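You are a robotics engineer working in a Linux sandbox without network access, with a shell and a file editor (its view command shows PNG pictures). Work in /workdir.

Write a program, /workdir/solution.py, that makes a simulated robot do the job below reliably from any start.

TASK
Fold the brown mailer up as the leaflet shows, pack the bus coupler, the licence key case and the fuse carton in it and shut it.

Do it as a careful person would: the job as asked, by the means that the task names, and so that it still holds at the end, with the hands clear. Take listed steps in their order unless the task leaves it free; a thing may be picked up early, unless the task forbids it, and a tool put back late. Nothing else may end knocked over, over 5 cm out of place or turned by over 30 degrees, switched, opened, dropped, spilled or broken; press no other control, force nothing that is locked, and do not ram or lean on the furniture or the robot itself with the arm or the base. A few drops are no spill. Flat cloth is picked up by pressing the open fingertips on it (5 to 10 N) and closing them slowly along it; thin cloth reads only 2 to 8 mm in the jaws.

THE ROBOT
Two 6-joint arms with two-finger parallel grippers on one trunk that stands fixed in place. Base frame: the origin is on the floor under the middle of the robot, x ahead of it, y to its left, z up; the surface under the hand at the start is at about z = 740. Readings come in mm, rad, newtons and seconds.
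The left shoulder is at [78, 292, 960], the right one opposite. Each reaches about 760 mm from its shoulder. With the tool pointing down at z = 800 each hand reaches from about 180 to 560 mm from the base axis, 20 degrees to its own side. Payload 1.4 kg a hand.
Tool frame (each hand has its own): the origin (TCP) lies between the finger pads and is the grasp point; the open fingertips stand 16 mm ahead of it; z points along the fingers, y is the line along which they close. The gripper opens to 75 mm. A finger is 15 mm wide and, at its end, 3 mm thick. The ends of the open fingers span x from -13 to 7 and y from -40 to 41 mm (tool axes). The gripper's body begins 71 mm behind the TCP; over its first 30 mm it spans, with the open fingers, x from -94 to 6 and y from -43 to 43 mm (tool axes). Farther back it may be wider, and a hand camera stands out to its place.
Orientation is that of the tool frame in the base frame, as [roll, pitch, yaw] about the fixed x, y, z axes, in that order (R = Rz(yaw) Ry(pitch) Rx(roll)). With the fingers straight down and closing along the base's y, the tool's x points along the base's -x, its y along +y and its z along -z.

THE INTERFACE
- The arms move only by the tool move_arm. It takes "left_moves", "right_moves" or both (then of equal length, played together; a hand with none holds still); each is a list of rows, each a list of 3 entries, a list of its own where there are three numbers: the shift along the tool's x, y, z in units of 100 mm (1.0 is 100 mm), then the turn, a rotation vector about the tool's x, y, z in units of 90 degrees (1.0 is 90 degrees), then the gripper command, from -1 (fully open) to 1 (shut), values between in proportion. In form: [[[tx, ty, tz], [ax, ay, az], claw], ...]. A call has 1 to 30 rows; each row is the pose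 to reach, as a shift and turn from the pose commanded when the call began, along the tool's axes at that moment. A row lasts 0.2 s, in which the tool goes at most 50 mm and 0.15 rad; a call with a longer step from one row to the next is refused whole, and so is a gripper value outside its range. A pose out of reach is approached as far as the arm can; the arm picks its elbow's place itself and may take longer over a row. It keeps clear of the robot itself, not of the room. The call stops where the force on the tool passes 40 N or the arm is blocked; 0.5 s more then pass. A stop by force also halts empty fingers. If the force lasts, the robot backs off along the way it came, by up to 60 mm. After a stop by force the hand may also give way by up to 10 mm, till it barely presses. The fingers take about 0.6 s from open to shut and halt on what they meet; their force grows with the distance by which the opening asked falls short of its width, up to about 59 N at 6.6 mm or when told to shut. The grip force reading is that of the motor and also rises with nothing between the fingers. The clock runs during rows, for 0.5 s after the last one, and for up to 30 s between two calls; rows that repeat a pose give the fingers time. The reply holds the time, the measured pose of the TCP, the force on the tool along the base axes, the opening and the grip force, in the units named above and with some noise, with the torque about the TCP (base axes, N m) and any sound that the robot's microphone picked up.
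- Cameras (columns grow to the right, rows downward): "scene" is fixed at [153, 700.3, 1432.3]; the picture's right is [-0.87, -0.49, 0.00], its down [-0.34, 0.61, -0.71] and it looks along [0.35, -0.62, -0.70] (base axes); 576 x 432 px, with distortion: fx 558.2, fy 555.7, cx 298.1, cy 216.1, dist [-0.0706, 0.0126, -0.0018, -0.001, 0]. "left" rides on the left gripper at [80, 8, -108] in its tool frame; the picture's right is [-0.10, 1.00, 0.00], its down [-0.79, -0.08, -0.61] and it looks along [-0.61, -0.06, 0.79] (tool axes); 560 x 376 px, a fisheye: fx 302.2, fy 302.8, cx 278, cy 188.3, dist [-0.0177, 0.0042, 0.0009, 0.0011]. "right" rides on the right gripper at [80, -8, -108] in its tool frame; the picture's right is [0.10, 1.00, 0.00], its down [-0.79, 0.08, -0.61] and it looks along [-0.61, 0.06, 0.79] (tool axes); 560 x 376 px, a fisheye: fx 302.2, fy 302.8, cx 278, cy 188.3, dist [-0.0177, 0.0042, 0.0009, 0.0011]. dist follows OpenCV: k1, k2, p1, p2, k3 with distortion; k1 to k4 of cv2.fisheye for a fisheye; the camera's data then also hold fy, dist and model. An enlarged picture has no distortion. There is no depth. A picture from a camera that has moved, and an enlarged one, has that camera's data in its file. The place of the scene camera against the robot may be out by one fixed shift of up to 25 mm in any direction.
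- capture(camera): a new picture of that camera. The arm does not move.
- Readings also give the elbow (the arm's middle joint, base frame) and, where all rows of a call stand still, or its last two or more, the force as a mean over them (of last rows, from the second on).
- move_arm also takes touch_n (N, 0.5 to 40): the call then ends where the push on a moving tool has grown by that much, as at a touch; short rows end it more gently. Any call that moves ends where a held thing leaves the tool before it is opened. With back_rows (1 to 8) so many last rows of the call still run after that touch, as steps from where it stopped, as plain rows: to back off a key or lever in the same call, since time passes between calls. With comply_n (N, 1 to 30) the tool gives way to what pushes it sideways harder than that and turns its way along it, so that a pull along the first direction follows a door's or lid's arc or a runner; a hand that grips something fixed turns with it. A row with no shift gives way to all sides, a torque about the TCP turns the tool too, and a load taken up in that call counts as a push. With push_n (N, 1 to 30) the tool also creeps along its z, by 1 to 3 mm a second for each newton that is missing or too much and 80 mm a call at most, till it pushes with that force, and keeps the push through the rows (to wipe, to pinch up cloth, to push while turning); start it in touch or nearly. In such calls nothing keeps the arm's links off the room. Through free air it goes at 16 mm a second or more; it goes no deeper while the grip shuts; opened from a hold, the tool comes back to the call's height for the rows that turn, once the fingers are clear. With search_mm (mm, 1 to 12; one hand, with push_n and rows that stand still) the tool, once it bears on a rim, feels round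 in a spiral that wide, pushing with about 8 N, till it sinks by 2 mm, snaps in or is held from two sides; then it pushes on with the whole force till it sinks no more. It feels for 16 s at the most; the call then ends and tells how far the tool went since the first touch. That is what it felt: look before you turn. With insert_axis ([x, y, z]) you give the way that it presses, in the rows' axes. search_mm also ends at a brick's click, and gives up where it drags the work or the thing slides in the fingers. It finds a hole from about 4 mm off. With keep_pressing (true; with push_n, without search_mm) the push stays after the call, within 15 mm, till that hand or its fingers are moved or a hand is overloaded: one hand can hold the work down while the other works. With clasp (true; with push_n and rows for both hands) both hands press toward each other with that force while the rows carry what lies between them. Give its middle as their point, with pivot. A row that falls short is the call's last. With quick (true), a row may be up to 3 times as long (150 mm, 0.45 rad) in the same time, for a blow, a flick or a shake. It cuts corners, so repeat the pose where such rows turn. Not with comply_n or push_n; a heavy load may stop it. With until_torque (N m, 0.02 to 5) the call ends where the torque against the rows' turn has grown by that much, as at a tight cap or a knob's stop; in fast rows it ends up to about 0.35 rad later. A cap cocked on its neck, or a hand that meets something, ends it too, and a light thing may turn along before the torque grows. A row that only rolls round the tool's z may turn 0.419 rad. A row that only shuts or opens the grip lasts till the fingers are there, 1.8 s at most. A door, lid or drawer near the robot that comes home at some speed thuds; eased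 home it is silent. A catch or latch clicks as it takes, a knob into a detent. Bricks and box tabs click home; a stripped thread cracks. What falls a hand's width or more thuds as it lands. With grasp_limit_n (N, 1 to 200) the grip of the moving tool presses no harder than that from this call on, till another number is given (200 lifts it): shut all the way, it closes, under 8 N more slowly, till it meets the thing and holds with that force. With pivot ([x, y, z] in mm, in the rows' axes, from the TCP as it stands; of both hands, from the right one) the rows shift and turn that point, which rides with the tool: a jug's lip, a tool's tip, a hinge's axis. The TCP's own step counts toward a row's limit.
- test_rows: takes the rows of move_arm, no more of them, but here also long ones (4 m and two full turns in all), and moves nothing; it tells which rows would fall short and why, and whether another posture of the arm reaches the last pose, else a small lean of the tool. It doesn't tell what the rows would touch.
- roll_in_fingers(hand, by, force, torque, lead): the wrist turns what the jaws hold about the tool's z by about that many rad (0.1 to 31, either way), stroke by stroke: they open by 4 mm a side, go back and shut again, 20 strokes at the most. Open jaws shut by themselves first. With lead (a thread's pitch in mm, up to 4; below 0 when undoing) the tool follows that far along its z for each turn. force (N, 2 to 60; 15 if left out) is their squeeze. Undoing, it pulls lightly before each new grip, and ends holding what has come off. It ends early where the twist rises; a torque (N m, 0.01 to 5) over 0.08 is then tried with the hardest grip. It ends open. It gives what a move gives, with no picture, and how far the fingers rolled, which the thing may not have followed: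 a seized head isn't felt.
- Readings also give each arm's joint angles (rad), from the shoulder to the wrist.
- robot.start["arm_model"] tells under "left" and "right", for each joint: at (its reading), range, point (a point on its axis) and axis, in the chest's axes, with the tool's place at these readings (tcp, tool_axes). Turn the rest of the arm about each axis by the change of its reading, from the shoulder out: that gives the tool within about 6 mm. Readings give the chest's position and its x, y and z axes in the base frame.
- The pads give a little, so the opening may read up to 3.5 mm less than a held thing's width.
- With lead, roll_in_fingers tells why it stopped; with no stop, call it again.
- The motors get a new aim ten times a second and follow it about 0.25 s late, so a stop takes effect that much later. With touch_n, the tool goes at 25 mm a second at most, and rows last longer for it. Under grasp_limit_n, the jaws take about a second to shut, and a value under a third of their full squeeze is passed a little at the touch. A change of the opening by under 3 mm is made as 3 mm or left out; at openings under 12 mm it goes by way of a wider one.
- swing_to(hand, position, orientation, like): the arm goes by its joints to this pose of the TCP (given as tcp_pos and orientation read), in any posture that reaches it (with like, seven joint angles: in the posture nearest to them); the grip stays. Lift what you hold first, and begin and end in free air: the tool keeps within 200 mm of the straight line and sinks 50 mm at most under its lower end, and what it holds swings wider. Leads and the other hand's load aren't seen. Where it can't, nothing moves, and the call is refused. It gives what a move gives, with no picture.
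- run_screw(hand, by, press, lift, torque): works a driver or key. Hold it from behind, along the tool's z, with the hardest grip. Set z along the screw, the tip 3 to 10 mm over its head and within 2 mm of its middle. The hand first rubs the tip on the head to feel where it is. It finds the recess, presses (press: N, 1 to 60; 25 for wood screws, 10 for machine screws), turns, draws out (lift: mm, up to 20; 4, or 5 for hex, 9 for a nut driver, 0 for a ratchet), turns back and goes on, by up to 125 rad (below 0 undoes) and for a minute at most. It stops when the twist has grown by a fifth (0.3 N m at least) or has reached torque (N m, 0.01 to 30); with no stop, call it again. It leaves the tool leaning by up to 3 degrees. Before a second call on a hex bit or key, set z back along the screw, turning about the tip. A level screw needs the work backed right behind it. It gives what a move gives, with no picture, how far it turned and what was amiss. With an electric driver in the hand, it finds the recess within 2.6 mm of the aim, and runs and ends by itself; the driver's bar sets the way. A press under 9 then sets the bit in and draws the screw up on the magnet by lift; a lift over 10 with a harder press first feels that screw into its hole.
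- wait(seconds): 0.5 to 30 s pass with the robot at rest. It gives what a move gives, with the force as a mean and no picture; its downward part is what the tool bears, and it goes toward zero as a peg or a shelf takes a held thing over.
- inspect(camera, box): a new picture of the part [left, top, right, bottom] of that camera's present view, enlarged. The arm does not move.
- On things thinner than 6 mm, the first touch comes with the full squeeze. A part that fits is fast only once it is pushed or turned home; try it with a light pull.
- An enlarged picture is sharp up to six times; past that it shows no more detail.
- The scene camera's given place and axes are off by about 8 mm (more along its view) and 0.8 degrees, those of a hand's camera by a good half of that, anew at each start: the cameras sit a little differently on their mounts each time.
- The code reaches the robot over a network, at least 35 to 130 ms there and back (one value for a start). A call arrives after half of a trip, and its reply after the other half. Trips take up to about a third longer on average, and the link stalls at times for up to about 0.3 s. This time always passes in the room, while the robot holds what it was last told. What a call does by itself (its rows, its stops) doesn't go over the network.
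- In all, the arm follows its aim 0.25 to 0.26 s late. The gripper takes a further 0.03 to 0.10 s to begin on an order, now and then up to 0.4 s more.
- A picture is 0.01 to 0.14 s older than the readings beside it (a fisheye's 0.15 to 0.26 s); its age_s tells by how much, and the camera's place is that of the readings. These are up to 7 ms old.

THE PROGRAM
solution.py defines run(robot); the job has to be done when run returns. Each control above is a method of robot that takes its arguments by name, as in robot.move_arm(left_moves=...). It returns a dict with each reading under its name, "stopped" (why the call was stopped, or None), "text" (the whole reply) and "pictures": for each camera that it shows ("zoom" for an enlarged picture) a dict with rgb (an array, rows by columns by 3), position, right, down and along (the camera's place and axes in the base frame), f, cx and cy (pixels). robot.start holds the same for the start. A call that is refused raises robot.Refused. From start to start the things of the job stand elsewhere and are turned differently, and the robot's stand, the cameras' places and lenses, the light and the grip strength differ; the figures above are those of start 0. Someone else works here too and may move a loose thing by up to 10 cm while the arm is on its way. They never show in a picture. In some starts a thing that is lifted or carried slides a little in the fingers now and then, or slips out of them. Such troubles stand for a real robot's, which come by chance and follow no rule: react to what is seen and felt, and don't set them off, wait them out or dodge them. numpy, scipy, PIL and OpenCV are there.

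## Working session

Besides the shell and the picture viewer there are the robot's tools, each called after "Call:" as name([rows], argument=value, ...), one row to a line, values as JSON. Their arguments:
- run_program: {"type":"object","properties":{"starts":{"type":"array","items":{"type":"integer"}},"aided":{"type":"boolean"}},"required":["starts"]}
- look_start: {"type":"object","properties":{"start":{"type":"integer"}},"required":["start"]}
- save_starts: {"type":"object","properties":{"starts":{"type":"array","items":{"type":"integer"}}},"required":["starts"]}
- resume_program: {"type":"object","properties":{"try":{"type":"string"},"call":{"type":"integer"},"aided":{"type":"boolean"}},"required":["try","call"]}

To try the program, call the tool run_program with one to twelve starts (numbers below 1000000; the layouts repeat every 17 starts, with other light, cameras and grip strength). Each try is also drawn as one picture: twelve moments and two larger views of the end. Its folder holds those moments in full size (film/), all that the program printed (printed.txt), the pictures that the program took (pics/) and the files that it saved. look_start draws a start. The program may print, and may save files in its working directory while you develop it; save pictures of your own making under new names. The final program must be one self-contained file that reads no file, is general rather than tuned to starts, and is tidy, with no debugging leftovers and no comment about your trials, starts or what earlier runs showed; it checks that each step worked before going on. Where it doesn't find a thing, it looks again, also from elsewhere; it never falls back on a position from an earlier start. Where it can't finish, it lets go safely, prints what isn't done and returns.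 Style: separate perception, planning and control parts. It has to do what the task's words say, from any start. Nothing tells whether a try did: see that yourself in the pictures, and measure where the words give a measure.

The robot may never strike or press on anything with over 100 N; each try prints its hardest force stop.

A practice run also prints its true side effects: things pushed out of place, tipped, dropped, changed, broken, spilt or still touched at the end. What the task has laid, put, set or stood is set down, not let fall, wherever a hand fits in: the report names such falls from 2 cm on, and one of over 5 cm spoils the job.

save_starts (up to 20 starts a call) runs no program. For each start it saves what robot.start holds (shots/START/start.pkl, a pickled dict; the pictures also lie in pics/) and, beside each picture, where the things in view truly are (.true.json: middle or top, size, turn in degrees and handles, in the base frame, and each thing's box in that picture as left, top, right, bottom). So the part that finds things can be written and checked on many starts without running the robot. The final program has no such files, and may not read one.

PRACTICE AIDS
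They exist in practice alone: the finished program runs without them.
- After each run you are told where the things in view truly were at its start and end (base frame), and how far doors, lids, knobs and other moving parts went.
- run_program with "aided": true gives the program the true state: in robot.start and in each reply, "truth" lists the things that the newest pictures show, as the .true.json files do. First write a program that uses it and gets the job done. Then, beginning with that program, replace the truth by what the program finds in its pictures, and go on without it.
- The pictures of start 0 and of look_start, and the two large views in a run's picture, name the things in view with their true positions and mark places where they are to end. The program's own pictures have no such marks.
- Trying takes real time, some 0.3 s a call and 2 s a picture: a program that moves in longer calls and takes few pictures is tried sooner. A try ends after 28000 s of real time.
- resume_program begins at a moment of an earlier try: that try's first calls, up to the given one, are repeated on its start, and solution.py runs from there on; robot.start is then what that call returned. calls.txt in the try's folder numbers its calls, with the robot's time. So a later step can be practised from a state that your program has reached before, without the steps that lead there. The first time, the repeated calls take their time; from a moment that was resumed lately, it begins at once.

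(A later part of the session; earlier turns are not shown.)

```bash
cd /workdir; sed -n 300,366p src/g_job.py; cat src/h_main.py; cat src/f_control.py
```

```text
        arms.move(step=4, rest=2, squeeze=200, **{hand: front_grip(hand, box, 2, along, 46, 0)})
        if arms.opening(hand) < 0.8:
            raise Stopped("the jaws missed the front wall")
        self.holder = hand

    def slide_mailer(self, along):
        """The hand that holds the front wall slides the mailer to its place and holds it down there."""
        hand, goal = self.holder, self.route.ahead
        self.arms.move(turn=4, **{hand: [front_grip(hand, frame, 2, along, 46, 0, 2) for frame in way(self.box, goal)]})
        self.arms.move(step=10, **{hand: front_grip(hand, goal, 2, along, 46, 0, 15)})
        self.box = goal
        self.observe(OTHER[hand])

    def hold_front(self, hand, along=40):
        if self.holder == hand and self.box.near(self.route.ahead, 20, 7):
            return
        self.leave_front()
        self.arms.swing(**{hand: front_grip(hand, self.box, 20, along + 100, 160, 60)})
        self.grip_front(hand, along)
        if self.box.near(self.route.ahead, 16, 6):
            self.arms.move(step=10, **{hand: front_grip(hand, self.box, 2, along, 46, 0, 15)})
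        else:
            self.slide_mailer(along)

    def leave_front(self):
        hand, self.holder = self.holder, None
        if hand:
            tip = self.arms.tip(hand)
            along, box = SIDE[hand] * self.box.to_local(tip.p)[1], self.box
            self.arms.move(step=10, **{hand: tip._replace(gap=0.0)})
            self.arms.move(step=3, rest=2, **{hand: shifted(tip, -8 * box.R[:, 0])._replace(gap=45.0)})
            self.arms.move(**{hand: [front_grip(hand, box, 10, along, 115, 45), front_grip(hand, box, 20, along + 100, 160, 45)]})
            self.go_home(hand)

    def centre_mailer(self, hand):
        """Leaves the mailer free and in its place."""
        if not self.box.near(self.route.ahead, 28, 10):
            self.hold_front(hand)
        self.leave_front()

    def turn_ahead(self):
        """The left hand reaches round the lid for the standing front wall and turns the mailer by it."""
        for _ in range(3):
            if self.box.near(self.route.ahead, 120, 45):
                return
            try:
                self.arms.move(left=round_lid(self.box.turned(-90)))
                self.grip_front("left", 0)
                self.slide_mailer(0)
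            except Stopped:
                self.let_go()
                self.observe("right")
        raise Failure("the mailer could not be turned to face ahead")

    def fold_ears(self, hand):
        self.hold_front(OTHER[hand])
        for end, wall in ((1, "back"), (-1, "front")):
            if not self.is_folded(f"{hand} {wall} ear"):
                self.fold_ear(hand, end)
        self.go_home(hand)

    def fold_ear(self, hand, end):
        arms, ear = self.arms, Ear(hand, self.box, end, 75 if end > 0 else 88)
        start = shifted(ear.behind(0), (24 if end > 0 else -16) * self.box.R[:, 0])
        outside = shifted(start, 50 * SIDE[hand] * self.box.R[:, 1])
        arms.swing(**{hand: raised(outside, 70)})
        arms.move(**{hand: [outside, start]})


STAGES = {
    "finding the blank and making room for it": Job.make_room,
    "raising the back and the front wall": Job.raise_ends,
    "turning the ears in": Job.turn_in_ears,
    "rolling the side walls over": Job.roll_sides,
    "packing the things": Job.pack_things,
    "folding the wings and the tuck flap": Job.fold_flaps,
    "shutting the lid": Job.shut,
}


def run(robot):
    job = Job(robot)
    for done, stage in enumerate(STAGES.values()):
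        try:
            stage(job)
        except Failure as failure:
            job.let_go()
            print(f"Gave up: {failure}. Not done: {'; '.join(list(STAGES)[done:])}.")
            return
    print("The mailer is folded, packed and shut.")

# ======================================================================================
# Control
# ======================================================================================

class Stopped(Failure):
    """A move could not be made as it was planned."""


class Slipped(Stopped):
    """The jaws closed in on what they held."""


class Arms:
    """Moves the fingertips along paths that are given in true coordinates."""
    ROWS_PER_CALL = 30

    def __init__(self, robot):
        self.robot = robot
        self.reply = robot.start
        self.models = {hand: ArmModel(hand) for hand in HANDS}
        self.sent = {hand: self.read_tip(hand) for hand in HANDS}
        self.aims = {hand: self.tip(hand) for hand in HANDS}
        self.heard = ""

    def adopt(self, models):
        self.models = models
        self.aims = {hand: Pose(*models[hand].true_tip(*self.sent[hand]), self.aims[hand].gap) for hand in HANDS}

    def read_tip(self, hand):
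        R = Rotation.from_euler("xyz", self.reply[hand + "_orientation"]).as_matrix()
        return vec(*self.reply[hand + "_tcp_pos"]) + TCP_TO_TIP * R[:, 2], R

    def opening(self, hand):
        return float(np.clip(self.reply[hand + "_gripper_width"], 0, MAX_GAP))

    def tip(self, hand):
        """Where the fingertips are."""
        return Pose(*self.models[hand].true_tip(*self.read_tip(hand)), self.opening(hand))

    def push(self, hand):
        """The force that the fingertips exert, judged by how far the joints have yielded."""
        q = inverse(hand, *self.read_tip(hand))[0]
        return np.linalg.lstsq(give(hand, q), inverse(hand, *self.sent[hand])[0] - q, rcond=None)[0]

    def look(self, hand):
        picture = self.robot.capture(camera=hand)["pictures"][hand]
        return View(picture, self.models[hand], self.read_tip(hand), self.opening(hand))

    def wait(self, seconds):
        self.reply = self.robot.wait(seconds=seconds)

    def move(self, step=30.0, turn=7.0, rest=0, squeeze=None, **paths):
        """Straight through the poses given for each hand, by step mm and turn degrees a row."""
        paths = {hand: [self.models[hand].eased(pose) for pose in ([path] if isinstance(path, Pose) else path)]
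                 for hand, path in paths.items()}
        options = {"grasp_limit_n": squeeze} if squeeze else {}
        self._play({hand: self._subdivide(hand, path, step, turn) for hand, path in paths.items()}, rest, **options)
        self.aims.update({hand: path[-1] for hand, path in paths.items()})

    def swing(self, rest=0, **goals):
        """To a pose by the joints: for long ways through free air."""
        rows, goals = {}, {hand: self.models[hand].eased(goal) for hand, goal in goals.items()}
        for hand, goal in goals.items():
            start, end = inverse(hand, *self.sent[hand])[0], self._joints(hand, goal)
            fine = [forward(hand, q) for q in np.linspace(start, end, 21)]
            longest = max(max(np.linalg.norm(a[0] - b[0]) / 38, np.linalg.norm(to_rotvec(a[1].T @ b[1])) / 0.135)
                          for a, b in zip(fine, fine[1:]))
            count = max(1, int(np.ceil(20 * longest)))
            rows[hand] = [Pose(*forward(hand, q), goal.gap) for q in np.linspace(start, end, count + 1)[1:]]
        self._play(rows, rest)
        self.aims.update(goals)

    def insist(self, hand, path, **options):
        """A move in which the jaws are meant to close in on what they hold; the other hand keeps its hold."""
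        hold = self.aims[OTHER[hand]]
        try:
            self.move(**options, **{hand: path})
        except Slipped:
            self.move(**options, **{hand: path if isinstance(path, Pose) else path[-1], OTHER[hand]: hold})

    def follow(self, hand, path, limit=25.0):
        """Along a path against a load: each pose is commanded beyond itself by what the fingertips lagged so far."""
        lead = np.zeros(3)
        for pose in path:
            self.insist(hand, shifted(pose, lead), step=10)
            lead = lead + pose.p - self.tip(hand).p
            lead = lead * limit / max(limit, np.linalg.norm(lead))

    def _joints(self, hand, pose):
        q, margin = self.models[hand].joints_for(pose)
        if margin < 0.015:
            raise Stopped(f"the {hand} hand does not reach {np.round(pose.p)}")
        return q

    def _subdivide(self, hand, path, step, turn):
        rows, start = [], self.aims[hand]
        for end in path:
            w = to_rotvec(start.R.T @ end.R)
            first, last = (forward(hand, self._joints(hand, pose)) for pose in (start, end))
            count = int(np.ceil(max(np.linalg.norm(last[0] - first[0]) / step,
                                    np.degrees(np.linalg.norm(to_rotvec(first[1].T @ last[1]))) / turn, 1)))
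            for t in np.arange(1, count + 1) / count:
                pose = Pose(start.p + t * (end.p - start.p), start.R @ from_rotvec(t * w),
                            start.gap + t * (end.gap - start.gap), start.force + t * (end.force - start.force))
                rows.append(Pose(*forward(hand, self._joints(hand, pose)), pose.gap))
            start = end
        return rows

    def _play(self, rows, rest, **options):
        count = max(len(path) for path in rows.values()) + rest
        rows = {hand: path + path[-1:] * (count - len(path)) for hand, path in rows.items()}
        for first in range(0, count, self.ROWS_PER_CALL):
            part = {hand: path[first:first + self.ROWS_PER_CALL] for hand, path in rows.items()}
            moves = {hand + "_moves": [self._row(hand, pose) for pose in path] for hand, path in part.items()}
            try:
                self.reply = self.robot.move_arm(**moves, **options)
            except self.robot.Refused as refusal:
                raise Stopped(f"a move was refused: {refusal}") from refusal
            self.heard += self.reply["text"]
            self.sent.update({hand: path[-1][:2] for hand, path in part.items()})
            if self.reply["stopped"] or "out of reach" in self.reply["text"]:
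                self.sent = {hand: self.read_tip(hand) for hand in HANDS}
                self.adopt(self.models)
                reason = self.reply["stopped"] or "a pose was out of reach"
                raise (Slipped if "left the tool" in reason else Stopped)(reason)

    def _row(self, hand, pose):
        p, R = self.sent[hand]
        shift = R.T @ (pose.p - TCP_TO_TIP * pose.R[:, 2] - p + TCP_TO_TIP * R[:, 2])
        claw = float(np.clip(1 - 2 * pose.gap / MAX_GAP, -1, 1))
        return [(shift / 100).tolist(), (to_rotvec(R.T @ pose.R) / (np.pi / 2)).tolist(), claw]
```

```bash
cd /workdir; cat src/e_plan.py
```

```text
# ======================================================================================
# Planning
# ======================================================================================

TABLE_FRICTION = 0.55
DRAG_RADIUS = 105.0
LIFTING_CORNER = (3, 10, -10)
CARRY_HEIGHT = 105.0
# Radius, angle and lean: sliding outward on the lid while it rises makes the back wall's crease give, not the lid's.
LID_LIFT = [(198, 15, 76), (202, 24, 76), (208, 33, 74), (214, 42, 70), (170, 45, 70), (135, 48, 70), (90, 52, 70)]
SCOOPS = [(0, 3.2), (0, 3.8), (-20, 2.8), (20, 3.4)]


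def home_pose(hand, gap=0.0):
    return WORLD.pose(260, 330 * SIDE[hand], 235, DOWN, gap)


def survey_poses(hand):
    """Views of the table on a hand's side, from the middle outward."""
    s = SIDE[hand]
    return [WORLD.pose(x, s * y, z, tool_axes(-15, s * lean, -s * 90), MAX_GAP)
            for x, y, z, lean in ((310, 200, 290, 0), (350, 330, 250, -8), (340, 450, 260, -14))]


def calibration_poses(hand, blank):
    """Views of the blank in which the wrist is turned in many ways."""
    s = SIDE[hand]
    centre = Frame(np.clip(blank.x, 350, 420), s * np.clip(s * blank.y, 0, 100), 0)
    views = [(0, 60, 170, 0, 0, -90), (0, 130, 130, 10, 25, -45), (-20, 90, 120, -22, 20, -50),
             (-60, 0, 130, -22, 0, 0), (-60, 30, 190, -8, 0, 0), (-40, 90, 100, 0, 48, 0), (-10, 20, 130, -10, 35, 70)]
    return [centre.pose(x, s * y, z, tool_axes(lean_x, s * lean_y, s * spin))
            for x, y, z, lean_x, lean_y, spin in views]


def overview_pose(hand, box):
    """A view of the whole mailer from this hand's side."""
    s = SIDE[hand]
    return WORLD.pose(min(box.x - 20, 400), s * max(s * box.y + 90, 70), 215, tool_axes(-14, 0, -s * 80), MAX_GAP)


def mailer_poses(hand, box):
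    """Views of the mailer that keep to this hand's side of it."""
    s = SIDE[hand]
    x, y = np.clip(box.x, 340, 420), np.clip(s * box.y, -30, 120)
    return [WORLD.pose(x + dx, s * (y + dy), z, tool_axes(lean_x, s * lean_y, s * spin), MAX_GAP)
            for dx, dy, z, lean_x, lean_y, spin in
            ((10, 230, 190, 0, 35, -95), (-20, 140, 215, -14, 8, -80), (-60, 200, 200, -10, 22, -65))]


def backed_off(pose, distance):
    return pose._replace(p=pose.p - distance * pose.R[:, 2])


def shifted(pose, shift):
    return pose._replace(p=pose.p + shift)


def raised(pose, height):
    return shifted(pose, vec(0, 0, height))


def pressing(pose, down):
    return pose._replace(force=pose.force - vec(0, 0, down))


def between(start, end, share):
    return Frame(*(start.origin + share * (end.origin - start.origin))[:2], start.yaw + share * wrap(end.yaw - start.yaw))


def way(*frames, count=16):
    """Frames along straight ways from each of these to the next."""
    return [between(start, end, t) for start, end in zip(frames, frames[1:]) for t in np.linspace(0, 1, count)]


Route = namedtuple("Route", "via sideways ahead")


def swept_points(blank, route):
    """Where the blank's rim passes on a route; the lid stands upright on the last leg."""
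    rim = BLANK_RIM[0][::3]
    return np.array([frame.to_world(rim) for frame in way(blank, route.via, route.sideways)]
                    + [frame.to_world(np.minimum(rim, (BASE_X, np.inf, CARD))) for frame in way(route.sideways, route.ahead)])


def plan_route(room, blank):
    """Where to slide the blank, where to have it lie sideways and where to face ahead, clear of what stands about."""
    ahead = Frame(np.clip(room.edge + 68, 395, 410), 0, 0)
    shifts = [(0, 0), *((far * cosd(a), far * sind(a)) for far in (35, 70) for a in range(0, 360, 45))]
    routes = [Route(Frame(blank.x + dx, blank.y + dy, blank.yaw), Frame(x, y, 90), ahead)
              for dx, dy in shifts for x in range(350, 451, 20) for y in (10, -20) if blank.x + dx >= min(blank.x, 300)]

    def cost(route):
        crowding = np.maximum(25 - distances(swept_points(blank, route), room.standing).min(axis=1), 0)
        return (np.sum(crowding**2) / 2 + np.linalg.norm(route.via.origin - blank.origin)
                + abs(route.sideways.x - max(390, room.edge + 90)) - route.sideways.y)

    return min(routes, key=cost)


def parking_places(room, hand, place, in_the_way, keep_clear):
    """Places to tow a thing to, the best first: near, free, within reach and away from what is to be kept clear."""
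    s = SIDE[hand]
    spots = TableMap(15.0, (max(room.edge + 50, 225), 720), sorted((s * 100, s * 500))).points.reshape(-1, 3)
    lines = place.origin + np.linspace(0, 1, 12)[:, None, None] * (spots - place.origin)
    gaps = distances(lines, np.vstack([room.standing, in_the_way]))
    length, reach = np.linalg.norm(spots - place.origin, axis=1), distances(spots, shoulder(hand)[None])
    lacking = np.maximum([58 - gaps[-1], 75 - distances(spots, keep_clear), reach - 640], 0).sum(axis=0)
    cost = (length * (1 + 0.4 * np.maximum(48 - gaps, 0).mean(axis=0)) + 15 * lacking
            + np.maximum(90 - gaps[-1], 0) + 0.5 * np.maximum(reach - 470, 0))
    return [Frame(*spots[i, :2], place.yaw) for i in np.argsort(cost)]


def tow_pose(hand, place, up, down=0.0, pull=np.zeros(3)):
    """The fingertips over the middle of a thing, the hand leaning toward its shoulder if that is far."""
    out = (place.origin - shoulder(hand))[:2]
    lean = np.clip((np.linalg.norm(out) - 420) * 0.2, 0, 45) * out / np.linalg.norm(out)
    return WORLD.pose(place.x, place.y, up, tool_axes(*-lean, -SIDE[hand] * 75), 0.0, down * (TABLE_FRICTION * pull - (0, 0, 1)))


def over_thing(hand, place):
    return backed_off(tow_pose(hand, place, THING_HEIGHT), 110)._replace(gap=MAX_GAP)


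def nearer_hand(place):
    return "left" if place.y > 0 else "right"


Grip = namedtuple("Grip", "hand place lean")


def choose_grip(model, place, in_the_way):
    """The most upright grip on a thing that the arm reaches with the hand clear; None if there is none."""
    for lean, frame in product((14, 20, 26, 32), (place, place.turned(180))):
        poses = [item_grip(frame, lean, up, MAX_GAP) for up in (4, 60, CARRY_HEIGHT)]
        if all(model.reaches(pose, 0.12) and hand_clearance(pose, in_the_way) > 0 for pose in poses):
            return Grip(model.hand, frame, lean)
    return None


def drag_poses(grip, height):
    """Both hands' fingertips on opposite sides of a frame's origin."""
    poses = {}
    for hand, s in SIDE.items():
        tip = grip.to_world((0, s * DRAG_RADIUS, height))
        out = tip[:2] - shoulder(hand)[:2]
        lean = np.clip((np.linalg.norm(out) - 400) * 0.2, 0, 38)
        poses[hand] = Pose(tip, tool_axes(-lean, s * 20, -s * 60))
    return poses


def drag_stroke(start, end, down=4.0):
    """Paths on which the fingertips, pressing on the blank, slide it from one frame to another."""
    steps = [drag_poses(between(start, end, t), CARD) for t in np.linspace(0, 1, 9)]
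    paths = {}
    for hand in HANDS:
        ways = np.gradient([step[hand].p for step in steps], axis=0)
        paths[hand] = [step[hand]._replace(force=down * (TABLE_FRICTION * way / np.linalg.norm(way) - vec(0, 0, 1)))
                       for step, way in zip(steps, ways)]
    return paths


class Flap:
    """Fingertip poses at a flap that reaches out toward a hand, hinged at a distance from the middle."""

    def __init__(self, hand, frame, hinge, length, width, along=0.0, preload=3.2):
        self.hand, self.s, self.frame = hand, SIDE[hand], frame
        self.hinge, self.length, self.width, self.along, self.preload = hinge, length, width, along, preload

    def at(self, out, up, lean, inward=0.0, upward=0.0):
        axes = tool_axes(np.interp(lean, (45, 70), (-10, -22)), self.s * lean)
        return self.frame.pose(self.along, self.s * (self.hinge + out), up, axes, 0.0, (0, -self.s * inward, upward))

    def around(self, radius, angle, lean, behind=0.0, onward=0.0, endwise=0.0):
        """On the outer face of the flap when it stands at angle, pushing it onward and toward its hinge."""
        c, s = cosd(angle), sind(angle)
        return self.at(radius * c + behind * s, CARD / 2 + radius * s - behind * c, lean,
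                       onward * s + endwise * c, onward * c - endwise * s)

    def cornered(self, pose, lean, tilt, spin):
        """The pose with the fingertips tilted and spun, so that one of their corners leads."""
        return pose._replace(R=self.frame.R @ tool_axes(tilt, self.s * lean, self.s * spin))

    def locate(self, pose):
        """Distance out from the hinge and height of a pose."""
        local = self.frame.to_local(pose.p)
        return self.s * local[1] - self.hinge, local[2]


def round_lid(work):
    """The left hand's way round the upright lid to the middle of the mailer, while that lies sideways."""
    return [work.pose(-120, y, 200, tool_axes(-10)) for y in (250, 0)]


class Ear:
    """Fingertip poses low on the outer face of an ear; end is 1 for the back wall and -1 for the front wall."""
    HEIGHT = 13.0

    def __init__(self, hand, box, end, wall_angle):
        self.box, self.s, self.end = box, SIDE[hand], end
        self.inward = vec(-end * sind(wall_angle), 0, cosd(wall_angle))
        self.foot = vec(end * (BASE_X + self.HEIGHT * cosd(wall_angle)), self.s * EAR_Y, CARD / 2 + self.HEIGHT)
        self.axes = tool_axes(-32, self.s * 55) if end > 0 else tool_axes(-10, self.s * 48)

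    def behind(self, angle, share=1.0):
        """Past the right angle the fingertips slide outward on the ear, which keeps them from bending its wall back."""
        side = vec(0, self.s, 0)
        along, onward = cosd(angle) * side + sind(angle) * self.inward, cosd(angle) * self.inward - sind(angle) * side
        radius = np.interp(angle, (0, 30, 90, 120, 145), (41, 35, 23, 27, 37))
        clearance = CARD / 2 + 2 + 6 * abs(cosd(angle))
        push = share * np.interp(angle, (0, 20, 90, 135, 150), (0, 1.0, 2.6, 2.2, 5.5 if self.end > 0 else 2.6))
        force = push * (onward + np.interp(angle, (80, 130, 150), (0, 0.8, 0.45)) * along)
        return self.box.pose(*(self.foot + radius * along - clearance * onward), self.axes, 0.0, force)


def behind_back(hand, box, angle, radius=50):
    """The fingertips, coming from the side, on the outer face of the back wall when it stands at angle."""
    s, c, n = SIDE[hand], cosd(angle), sind(angle)
    push = np.interp(angle, (75, 98), (0, 2.6))
    return box.pose(BASE_X + radius * c + 8 * n, s * 62, CARD / 2 + radius * n - 8 * c, tool_axes(2, s * 63), 0.0,
                    (-push * n, 0, push * c))


def tilted(pose, box, hand, angle):
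    """Where a pose goes when the mailer is tilted about the foot of one side, so that this hand's side rises."""
    turn = from_rotvec(np.radians(angle) * SIDE[hand] * box.R[:, 0])
    foot = box.to_world((0, -SIDE[hand] * BASE_Y, 0))
    return pose._replace(p=foot + turn @ (pose.p - foot) + vec(0, 0, 4), R=turn @ pose.R)


def straddle(hand, box, outer, inner, along=-15.0, force=(0, 0)):
    """The open jaws with their tips at two points (out from the middle, up) of a side wall's cross-section."""
    s, outer, inner = SIDE[hand], vec(*outer), vec(*inner)
    (out, up), span = (outer + inner) / 2, outer - inner
    axes = tool_axes(-25, s * np.degrees(np.arctan2(-span[1], span[0])))
    return box.pose(along, s * out, up, axes, min(np.linalg.norm(span), MAX_GAP), (0, s * force[0], force[1]))


def roll_path(hand, box, rolled):
    """One fingertip backs the outer wall while the other takes the inner wall, rolled that far already, round and down."""
    steps = [(45, (93, 45), (60, 110), (-2, -1)), (80, (92, 47), (42, 96), (-2, -1.5)),
             (115, (92, 48), (34, 76), (-1, -2)), (135, (91, 45), (38, 56), (0, -2)),
             (145, (91, 36), (50, 36), (0, -2)), (155, (91, 30), (62, 30), (0, -2))]
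    return [*(straddle(hand, box, outer, inner, force=force) for until, outer, inner, force in steps if rolled < until),
            wall_pinch(hand, box, 30, 29, out=77)]


def around_side(hand, box, outer, rolled):
    """The open jaws round a side wall that was rolled over but has not locked."""
    def toward(angle, length):
        return length * vec(cosd(angle), sind(angle))

    if outer > 75:
        return wall_pinch(hand, box, 36, 50, out=78)
    foot = vec(BASE_Y, 0)
    top = foot + toward(outer, TOP_Y - BASE_Y) + toward(outer + rolled / 3, INNER_Y - TOP_Y)
    return straddle(hand, box, foot + toward(outer, 48) + toward(outer - 90, 11),
                    top + toward(outer + rolled, 35) + toward(outer + rolled - 90, 16))


def wall_pinch(hand, box, up, gap, down=0.0, out=85.0):
    """The jaws across a side wall, leaning so far that the palm can come down on the wall's top."""
    s = SIDE[hand]
    return box.pose(28, s * out, up, tool_axes(-44, -s * 2), gap, (0, 0, -down))


def front_grip(hand, box, out, along, up, gap, down=0.0):
    """The jaws across the front wall, out from its upright place and along it toward the hand's side."""
    s = SIDE[hand]
    return box.pose(-BASE_X - out, s * along, up, rot_y(-2) @ rot_z(-s * 90) @ tool_axes(-28), gap, (0, 0, -down))


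def item_grip(frame, lean, up, gap, down=0.0):
    """The jaws across a thing that lies along the frame's x axis; the hand leans toward -x, where its camera is."""
    return frame.pose(0, 0, up + 6 * sind(lean), tool_axes(-lean), gap, (0, 0, -down))


def over_box(hand, box, lean, x, y, up, gap=0.0, down=0.0):
    """The jaws with a thing that lies along the mailer, y toward the hand's side.

    The hand leans away from the lid, or the wrist would come down on the tuck flap's edge.
    """
    s = SIDE[hand]
    pose = item_grip(Frame(*box.to_world((x, s * y, 0))[:2], box.yaw - s * 90), lean, up, gap, down)
    return pose._replace(R=box.R @ rot_y(-10) @ box.R.T @ pose.R)


def lid_clamp(hand, box, out, gap):
    """The jaws, coming from the side over the flat wing, across the upright lid."""
    s = SIDE[hand]
    return box.pose(BASE_X, s * out, 125, tool_axes(0, s * 65, -s * 90), gap)


def behind_wing(hand, box, angle, share=1.0):
    """One fingertip on the outer face of a wing; from the right angle on, the other one backs the lid."""
    s, c, n, radius = SIDE[hand], cosd(angle), sind(angle), 42.0
    clearance = CARD / 2 + np.interp(angle, (0, 90, 130), (5, 6, 2))
    x, y = BASE_X - radius * n + clearance * c, WING_Y + radius * c + clearance * n
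    gap = np.interp(angle, (0, 90, 110), (52, 52, 0)) + ramp(angle, 90, 110) * (BASE_X + CARD / 2 - x)
    push = share * crease_moment(90, angle) / radius
    force = (-push * max(c, 0), -s * push * n, 0)
    return box.pose(x + gap / 2, s * y, 128, tool_axes(np.interp(angle, (0, 130), (-6, 6)), s * 56, s * 90), gap, force)


def lid_section(lid, tuck, radius, clearance):
    """The lid's free edge and a point off the tuck flap's outer face, as (x, z), and the normal of that face."""
    edge = vec(BASE_X, CARD / 2 + LID_X - BASE_X) + (TUCK_X - LID_X) * vec(-sind(lid), cosd(lid))
    along, normal = vec(-sind(lid + tuck), cosd(lid + tuck)), vec(cosd(lid + tuck), sind(lid + tuck))
    return edge, edge + radius * along + (CARD / 2 + clearance) * normal, normal


def behind_tuck(hand, box, angle, push=0.0, radius=48.0):
    """The fingertips on the outer face of the tuck flap while the lid stands upright."""
    s = SIDE[hand]
    _, (x, z), normal = lid_section(0, angle, radius, 4)
    axes = rot_y(np.interp(angle, (30, 100), (0, -20))) @ tool_axes(0, s * 45, -s * 90)
    return box.pose(x, s * 40, z, axes, 0.0, (-push * normal[0], 0, -push * normal[1]))


def tuck_angle(box, pose):
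    """The angle of the tuck flap when the fingertips lie on it."""
    x, z = box.to_local(pose.p)[::2] - lid_section(0, 0, 0, 0)[0]
    return np.degrees(np.arctan2(-x, z) + np.arcsin(min(1, (CARD / 2 + 4) / np.hypot(x, z))))


def corner_pinch(hand, box, lid, tuck, lean, slack=0.0, radius=40.0):
    """One fingertip on the tuck flap and the other, but for some slack, on the lid."""
    s = SIDE[hand]
    edge, front, _ = lid_section(lid, tuck, radius, 2)
    across, normal = vec(cosd(lean), -sind(lean)), vec(cosd(lid), sind(lid))
    gap = min((CARD / 2 + (edge - front) @ normal) / (across @ normal) + slack, MAX_GAP)
    x, z = front + gap / 2 * across
    return box.pose(x, s * 20, z, rot_y(lean) @ tool_axes(0, s * 25, -s * 90), gap, (0, 0, -np.interp(tuck, (60, 105), (0, 3))))


def closing_path(hand, box, start):
    """The jaws come down round the lid's corner, pinch the tuck flap in and draw the lid on from its start angle."""
    pinching = [(0, 50, 0, 25), (2, 70, 0, 22), (5, 88, 0, 18), (10, 100, 0, 15)]
    drawing = [(16, 105, 0, 10), (22, 106, 0, 4), (28, 108, 0), (35, 110, -3), (42, 113, -8), (48, 115, -13),
               (54, 116, -18), (60, 115, -22), (65, 113, -25)]
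    steps = [(min(start + lid, 62), *rest) for lid, *rest in pinching] + [s for s in drawing if s[0] > min(start + 12, 62)]
    return [corner_pinch(hand, box, *step) for step in steps]


def on_lid(hand, box, lid, above=0.0, down=0.0):
    """The fingertips on the lid, near its free edge."""
    s = SIDE[hand]
    edge, _, _ = lid_section(lid, 0, 0, 0)
    x, z = edge - 24 * vec(-sind(lid), cosd(lid)) + (CARD / 2 + 2) * vec(cosd(lid), sind(lid))
    return box.pose(x, s * 48, z + above, tool_axes(-10, s * 48), 0.0, (0, 0, -down))
```

```bash
cd /workdir; cat src/c_mailer.py; cat dev/final.sh dev/build.py; python3 dev/t12.py 083 2>&1 | head -20
```

```text
# ======================================================================================
# Models of the mailer and of what goes in it
# ======================================================================================
# The mailer's frame lies under the middle of the base: x toward the lid, y along the front wall, z up.

CARD = 3.0
BASE_X, BASE_Y = 51.5, 88.3
WALL = 70.0
EAR_Y = 85.0
TOP_Y, INNER_Y, FLAP_END = 159.3, 166.0, 232.5
LID_X, TUCK_X, TUCK_END = 122.9, 222.0, 284.0
WING_Y = 77.0

Panel = namedtuple("Panel", "parent hinge axis outline")


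def mirrored(half):
    """An outline that is symmetric in y, from its half at positive y."""
    return [*half, *[(x, -y) for x, y in half[::-1] if y != 0]]


def make_panels():
    notch = [(-111, 0), (-114, 7.5), (-121.5, 10.5)]
    panels = {
        "base": Panel(None, None, None, mirrored([(-BASE_X, BASE_Y), (BASE_X, BASE_Y)])),
        "front": Panel("base", (-BASE_X, 0), (0, 1), mirrored([*notch, (-121.5, EAR_Y), (-BASE_X, EAR_Y)])),
        "back": Panel("base", (BASE_X, 0), (0, -1), mirrored([(BASE_X, EAR_Y), (LID_X, EAR_Y)])),
        "lid": Panel("back", (LID_X, 0), (0, -1), mirrored([(LID_X, WING_Y), (TUCK_X, WING_Y)])),
        "tuck": Panel("lid", (TUCK_X, 0), (0, -1),
                      mirrored([(TUCK_X, 72), (262, 72), (273, 69), (281, 61), (TUCK_END, 50)])),
    }
    ear = [(53.8, EAR_Y), (53.8, 127.5), (57.5, 131), (104, 131), (118.5, 106.5), (119.5, EAR_Y)]
    wing = [(123.5, WING_Y), (125.5, 89), (131, 103), (141, 117), (153, 128), (165, 137.5), (192, 137.5),
            (213, WING_Y)]
    flaps = {
        "front ear": ("front", EAR_Y, [(-x, y) for x, y in ear]),
        "back ear": ("back", EAR_Y, ear),
        "wing": ("lid", WING_Y, wing),
        "outer": ("base", BASE_Y, [(-52.5, BASE_Y), (-52.5, TOP_Y), (52.5, TOP_Y), (52.5, BASE_Y)]),
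        "top": ("{} outer", TOP_Y, [(-48.5, TOP_Y), (-48.3, INNER_Y), (48.3, INNER_Y), (48.5, TOP_Y)]),
        "inner": ("{} top", INNER_Y, [(-48.3, INNER_Y), (-45.5, FLAP_END), (-10, FLAP_END), (-8, 235.5),
                                      (8, 235.5), (10, FLAP_END), (45.5, FLAP_END), (48.3, INNER_Y)]),
    }
    for hand, s in SIDE.items():
        for name, (parent, hinge, outline) in flaps.items():
            panels[f"{hand} {name}"] = Panel(parent.format(hand), (0, s * hinge), (s, 0),
                                             [(x, s * y) for x, y in outline])
    return panels


PANELS = make_panels()
SHUT = dict.fromkeys(PANELS, 90.0)
SMALL_FLAPS = [name for name in PANELS if name.endswith(("front", "ear", "wing", "tuck"))]

# Where a folded crease comes to rest, and the least angle that will do for the steps after it.
Rest = namedtuple("Rest", "usual least")
RESTS = {"back": Rest(85, 60), "front": Rest(83, 55), "ear": Rest(88, 72), "outer": Rest(90, 82), "top": Rest(90, 65),
         "inner": Rest(90, 65), "wing": Rest(91, 80), "tuck": Rest(66, 54), "lid": Rest(90, 80)}


def rest_of(crease):
    return RESTS[crease.split()[-1]]


def possible_angles(crease):
    return range(-15, 94 if crease.endswith(("lid", "outer")) else 121, 4)


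def fold(angles):
    """For each panel, the turn and shift that take it from the flat blank to these crease angles."""
    places = {}
    for name, panel in PANELS.items():
        if panel.parent is None:
            places[name] = np.eye(3), np.zeros(3)
            continue
        R, t = places[panel.parent]
        turn = from_rotvec(np.radians(angles.get(name, 0.0)) * vec(*panel.axis, 0))
        hinge = vec(*panel.hinge, CARD / 2)
        places[name] = R @ turn, t + R @ (hinge - turn @ hinge)
    return places


def crease_moment(length, angle):
    """The moment (N mm) that it takes to fold a fresh crease on at angle."""
    return 1.1 * length * np.radians(min(angle, 0.4 * angle + 8))


def rim_points(outline, spacing):
    """Points along an outline, clear of its corners, with the outward normal at each."""
    corners = np.array(outline, float)
    ahead = np.roll(corners, -1, axis=0)
    sense = np.sign(np.sum(corners[:, 0] * ahead[:, 1] - corners[:, 1] * ahead[:, 0]))
    points, normals = [], []
    for a, b in zip(corners, ahead):
        length = np.linalg.norm(b - a)
        if length > 9:
            count = max(1, int((length - 6) / spacing))
            along = (b - a) / length
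            points += [a + along * (3 + (length - 6) * (i + 0.5) / count) for i in range(count)]
            normals += [sense * vec(along[1], -along[0])] * count
    return np.array(points), np.array(normals)


def inside(outline, points):
    """Which of the points lie inside an outline."""
    corners = np.array(outline, float)
    result = np.zeros(len(points), bool)
    for a, b in zip(corners, np.roll(corners, -1, axis=0)):
        if a[1] != b[1]:
            crossing = a[0] + (points[:, 1] - a[1]) * (b[0] - a[0]) / (b[1] - a[1])
            result ^= ((a[1] > points[:, 1]) != (b[1] > points[:, 1])) & (points[:, 0] < crossing)
    return result


def on_blank(points):
    return np.any([inside(panel.outline, points) for panel in PANELS.values()], axis=0)


def blank_rim():
    """Points on the upper rim of the flat blank, with outward normals."""
    points, normals = map(np.vstack, zip(*[rim_points(panel.outline, 4) for panel in PANELS.values()]))
    free = ~on_blank(points + 2 * normals) & ~on_blank(points + 6 * normals)
    return (np.column_stack([points[free], np.full(free.sum(), CARD)]),
            np.column_stack([normals[free], np.zeros(free.sum())]))


BLANK_RIM = blank_rim()


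def plate(outline):
    """Points round both faces of a panel, and the direction of the rim at each (none at the corners)."""
    points, normals = rim_points(outline, 7)
    points, along = np.vstack([points, outline]), np.vstack([normals[:, ::-1] * (1, -1), np.zeros_like(outline)])
    return (np.vstack([np.column_stack([points, np.full(len(points), z)]) for z in (0, CARD)]),
            np.tile(np.column_stack([along, np.zeros(len(along))]), (2, 1)))


PLATES = {name: plate(panel.outline) for name, panel in PANELS.items()}


def placed_plates(box, angles, step=0.0):
    """The plates' points in the base frame, moved along their rims by step."""
    return [box.to_world((PLATES[name][0] + step * PLATES[name][1]) @ R.T + t) for name, (R, t) in fold(angles).items()]


def free_rim(name):
    """The indices of those of all plates' points that lie on a panel, away from its hinge."""
    first = sum(len(PLATES[other][0]) for other in list(PANELS)[:list(PANELS).index(name)])
    offsets, (along_x, along_y) = PLATES[name][0][:, :2] - PANELS[name].hinge, PANELS[name].axis
    return first + np.flatnonzero(np.abs(offsets @ (along_y, -along_x)) > 10)


Thing = namedtuple("Thing", "length width tints")
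THINGS = {"bus coupler": Thing(78, 46, ["green", "grey"]), "licence key case": Thing(72, 44, ["blue"]),
          "fuse carton": Thing(70, 40, ["yellow"])}
THING_HEIGHT = 16.0


def thing_rim(name, place):
    x, y = THINGS[name].length / 2, THINGS[name].width / 2
    return place.to_world([(a * x, b * y, 0) for a in np.linspace(-1, 1, 9) for b in np.linspace(-1, 1, 5)])
#!/bin/bash
cd /workdir; cat src/[a-h]_*.py > solution.py; python3 -m pyflakes solution.py 2>/dev/null; python3 -c "compile(open('solution.py').read(),'s','exec')"; awk 'length>120' solution.py | wc -l
"""build.py script.py [RUN[_startS] checkpoint]"""
import sys,glob,base64,pickle
src=''.join(open(f).read() for f in sorted(glob.glob('/workdir/src/[a-h]_*.py')))
state=None
if len(sys.argv)>2:
    f=sorted(glob.glob('/workdir/runs/%s*/cp_%s.pkl'%(sys.argv[2].zfill(3),sys.argv[3])))[0]; b=open(f,'rb').read(); state=base64.b64encode(b).decode()
    print('resume',f.split('/')[3],pickle.loads(b)[0])
out=src+open('/workdir/dev/hook.py').read()+'\nSTATE=%r\n'%state+open(sys.argv[1]).read()
compile(out,'s','exec'); open('/workdir/solution.py','w').write(out)
if len(sys.argv)>2:
    import subprocess; sys.stdout.flush(); subprocess.run(['python3','/workdir/dev/drys.py',sys.argv[1],f])
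83/31 l  [x13 y86 z23 F9,26 g9 r28 [ 70. 110.]] [x9 y85 z15 F7,21 g13 r21 [89. 91.] CLICK]
83/31 r  [x14 y85 z17 F5,19 g10 r18 [87. 94.] CLICK] [x13 y83 z16 F5,19 g13 r16 [90. 89.]]
Traceback (most recent call last):
  File "/workdir/dev/t12.py", line 5, in <module>
    if cps: n,j,G,T=pickle.load(open(cps[0],'rb'))
                    ~~~~~~~~~~~^^^^^^^^^^^^^^^^^^^
EOFError: Ran out of input
```

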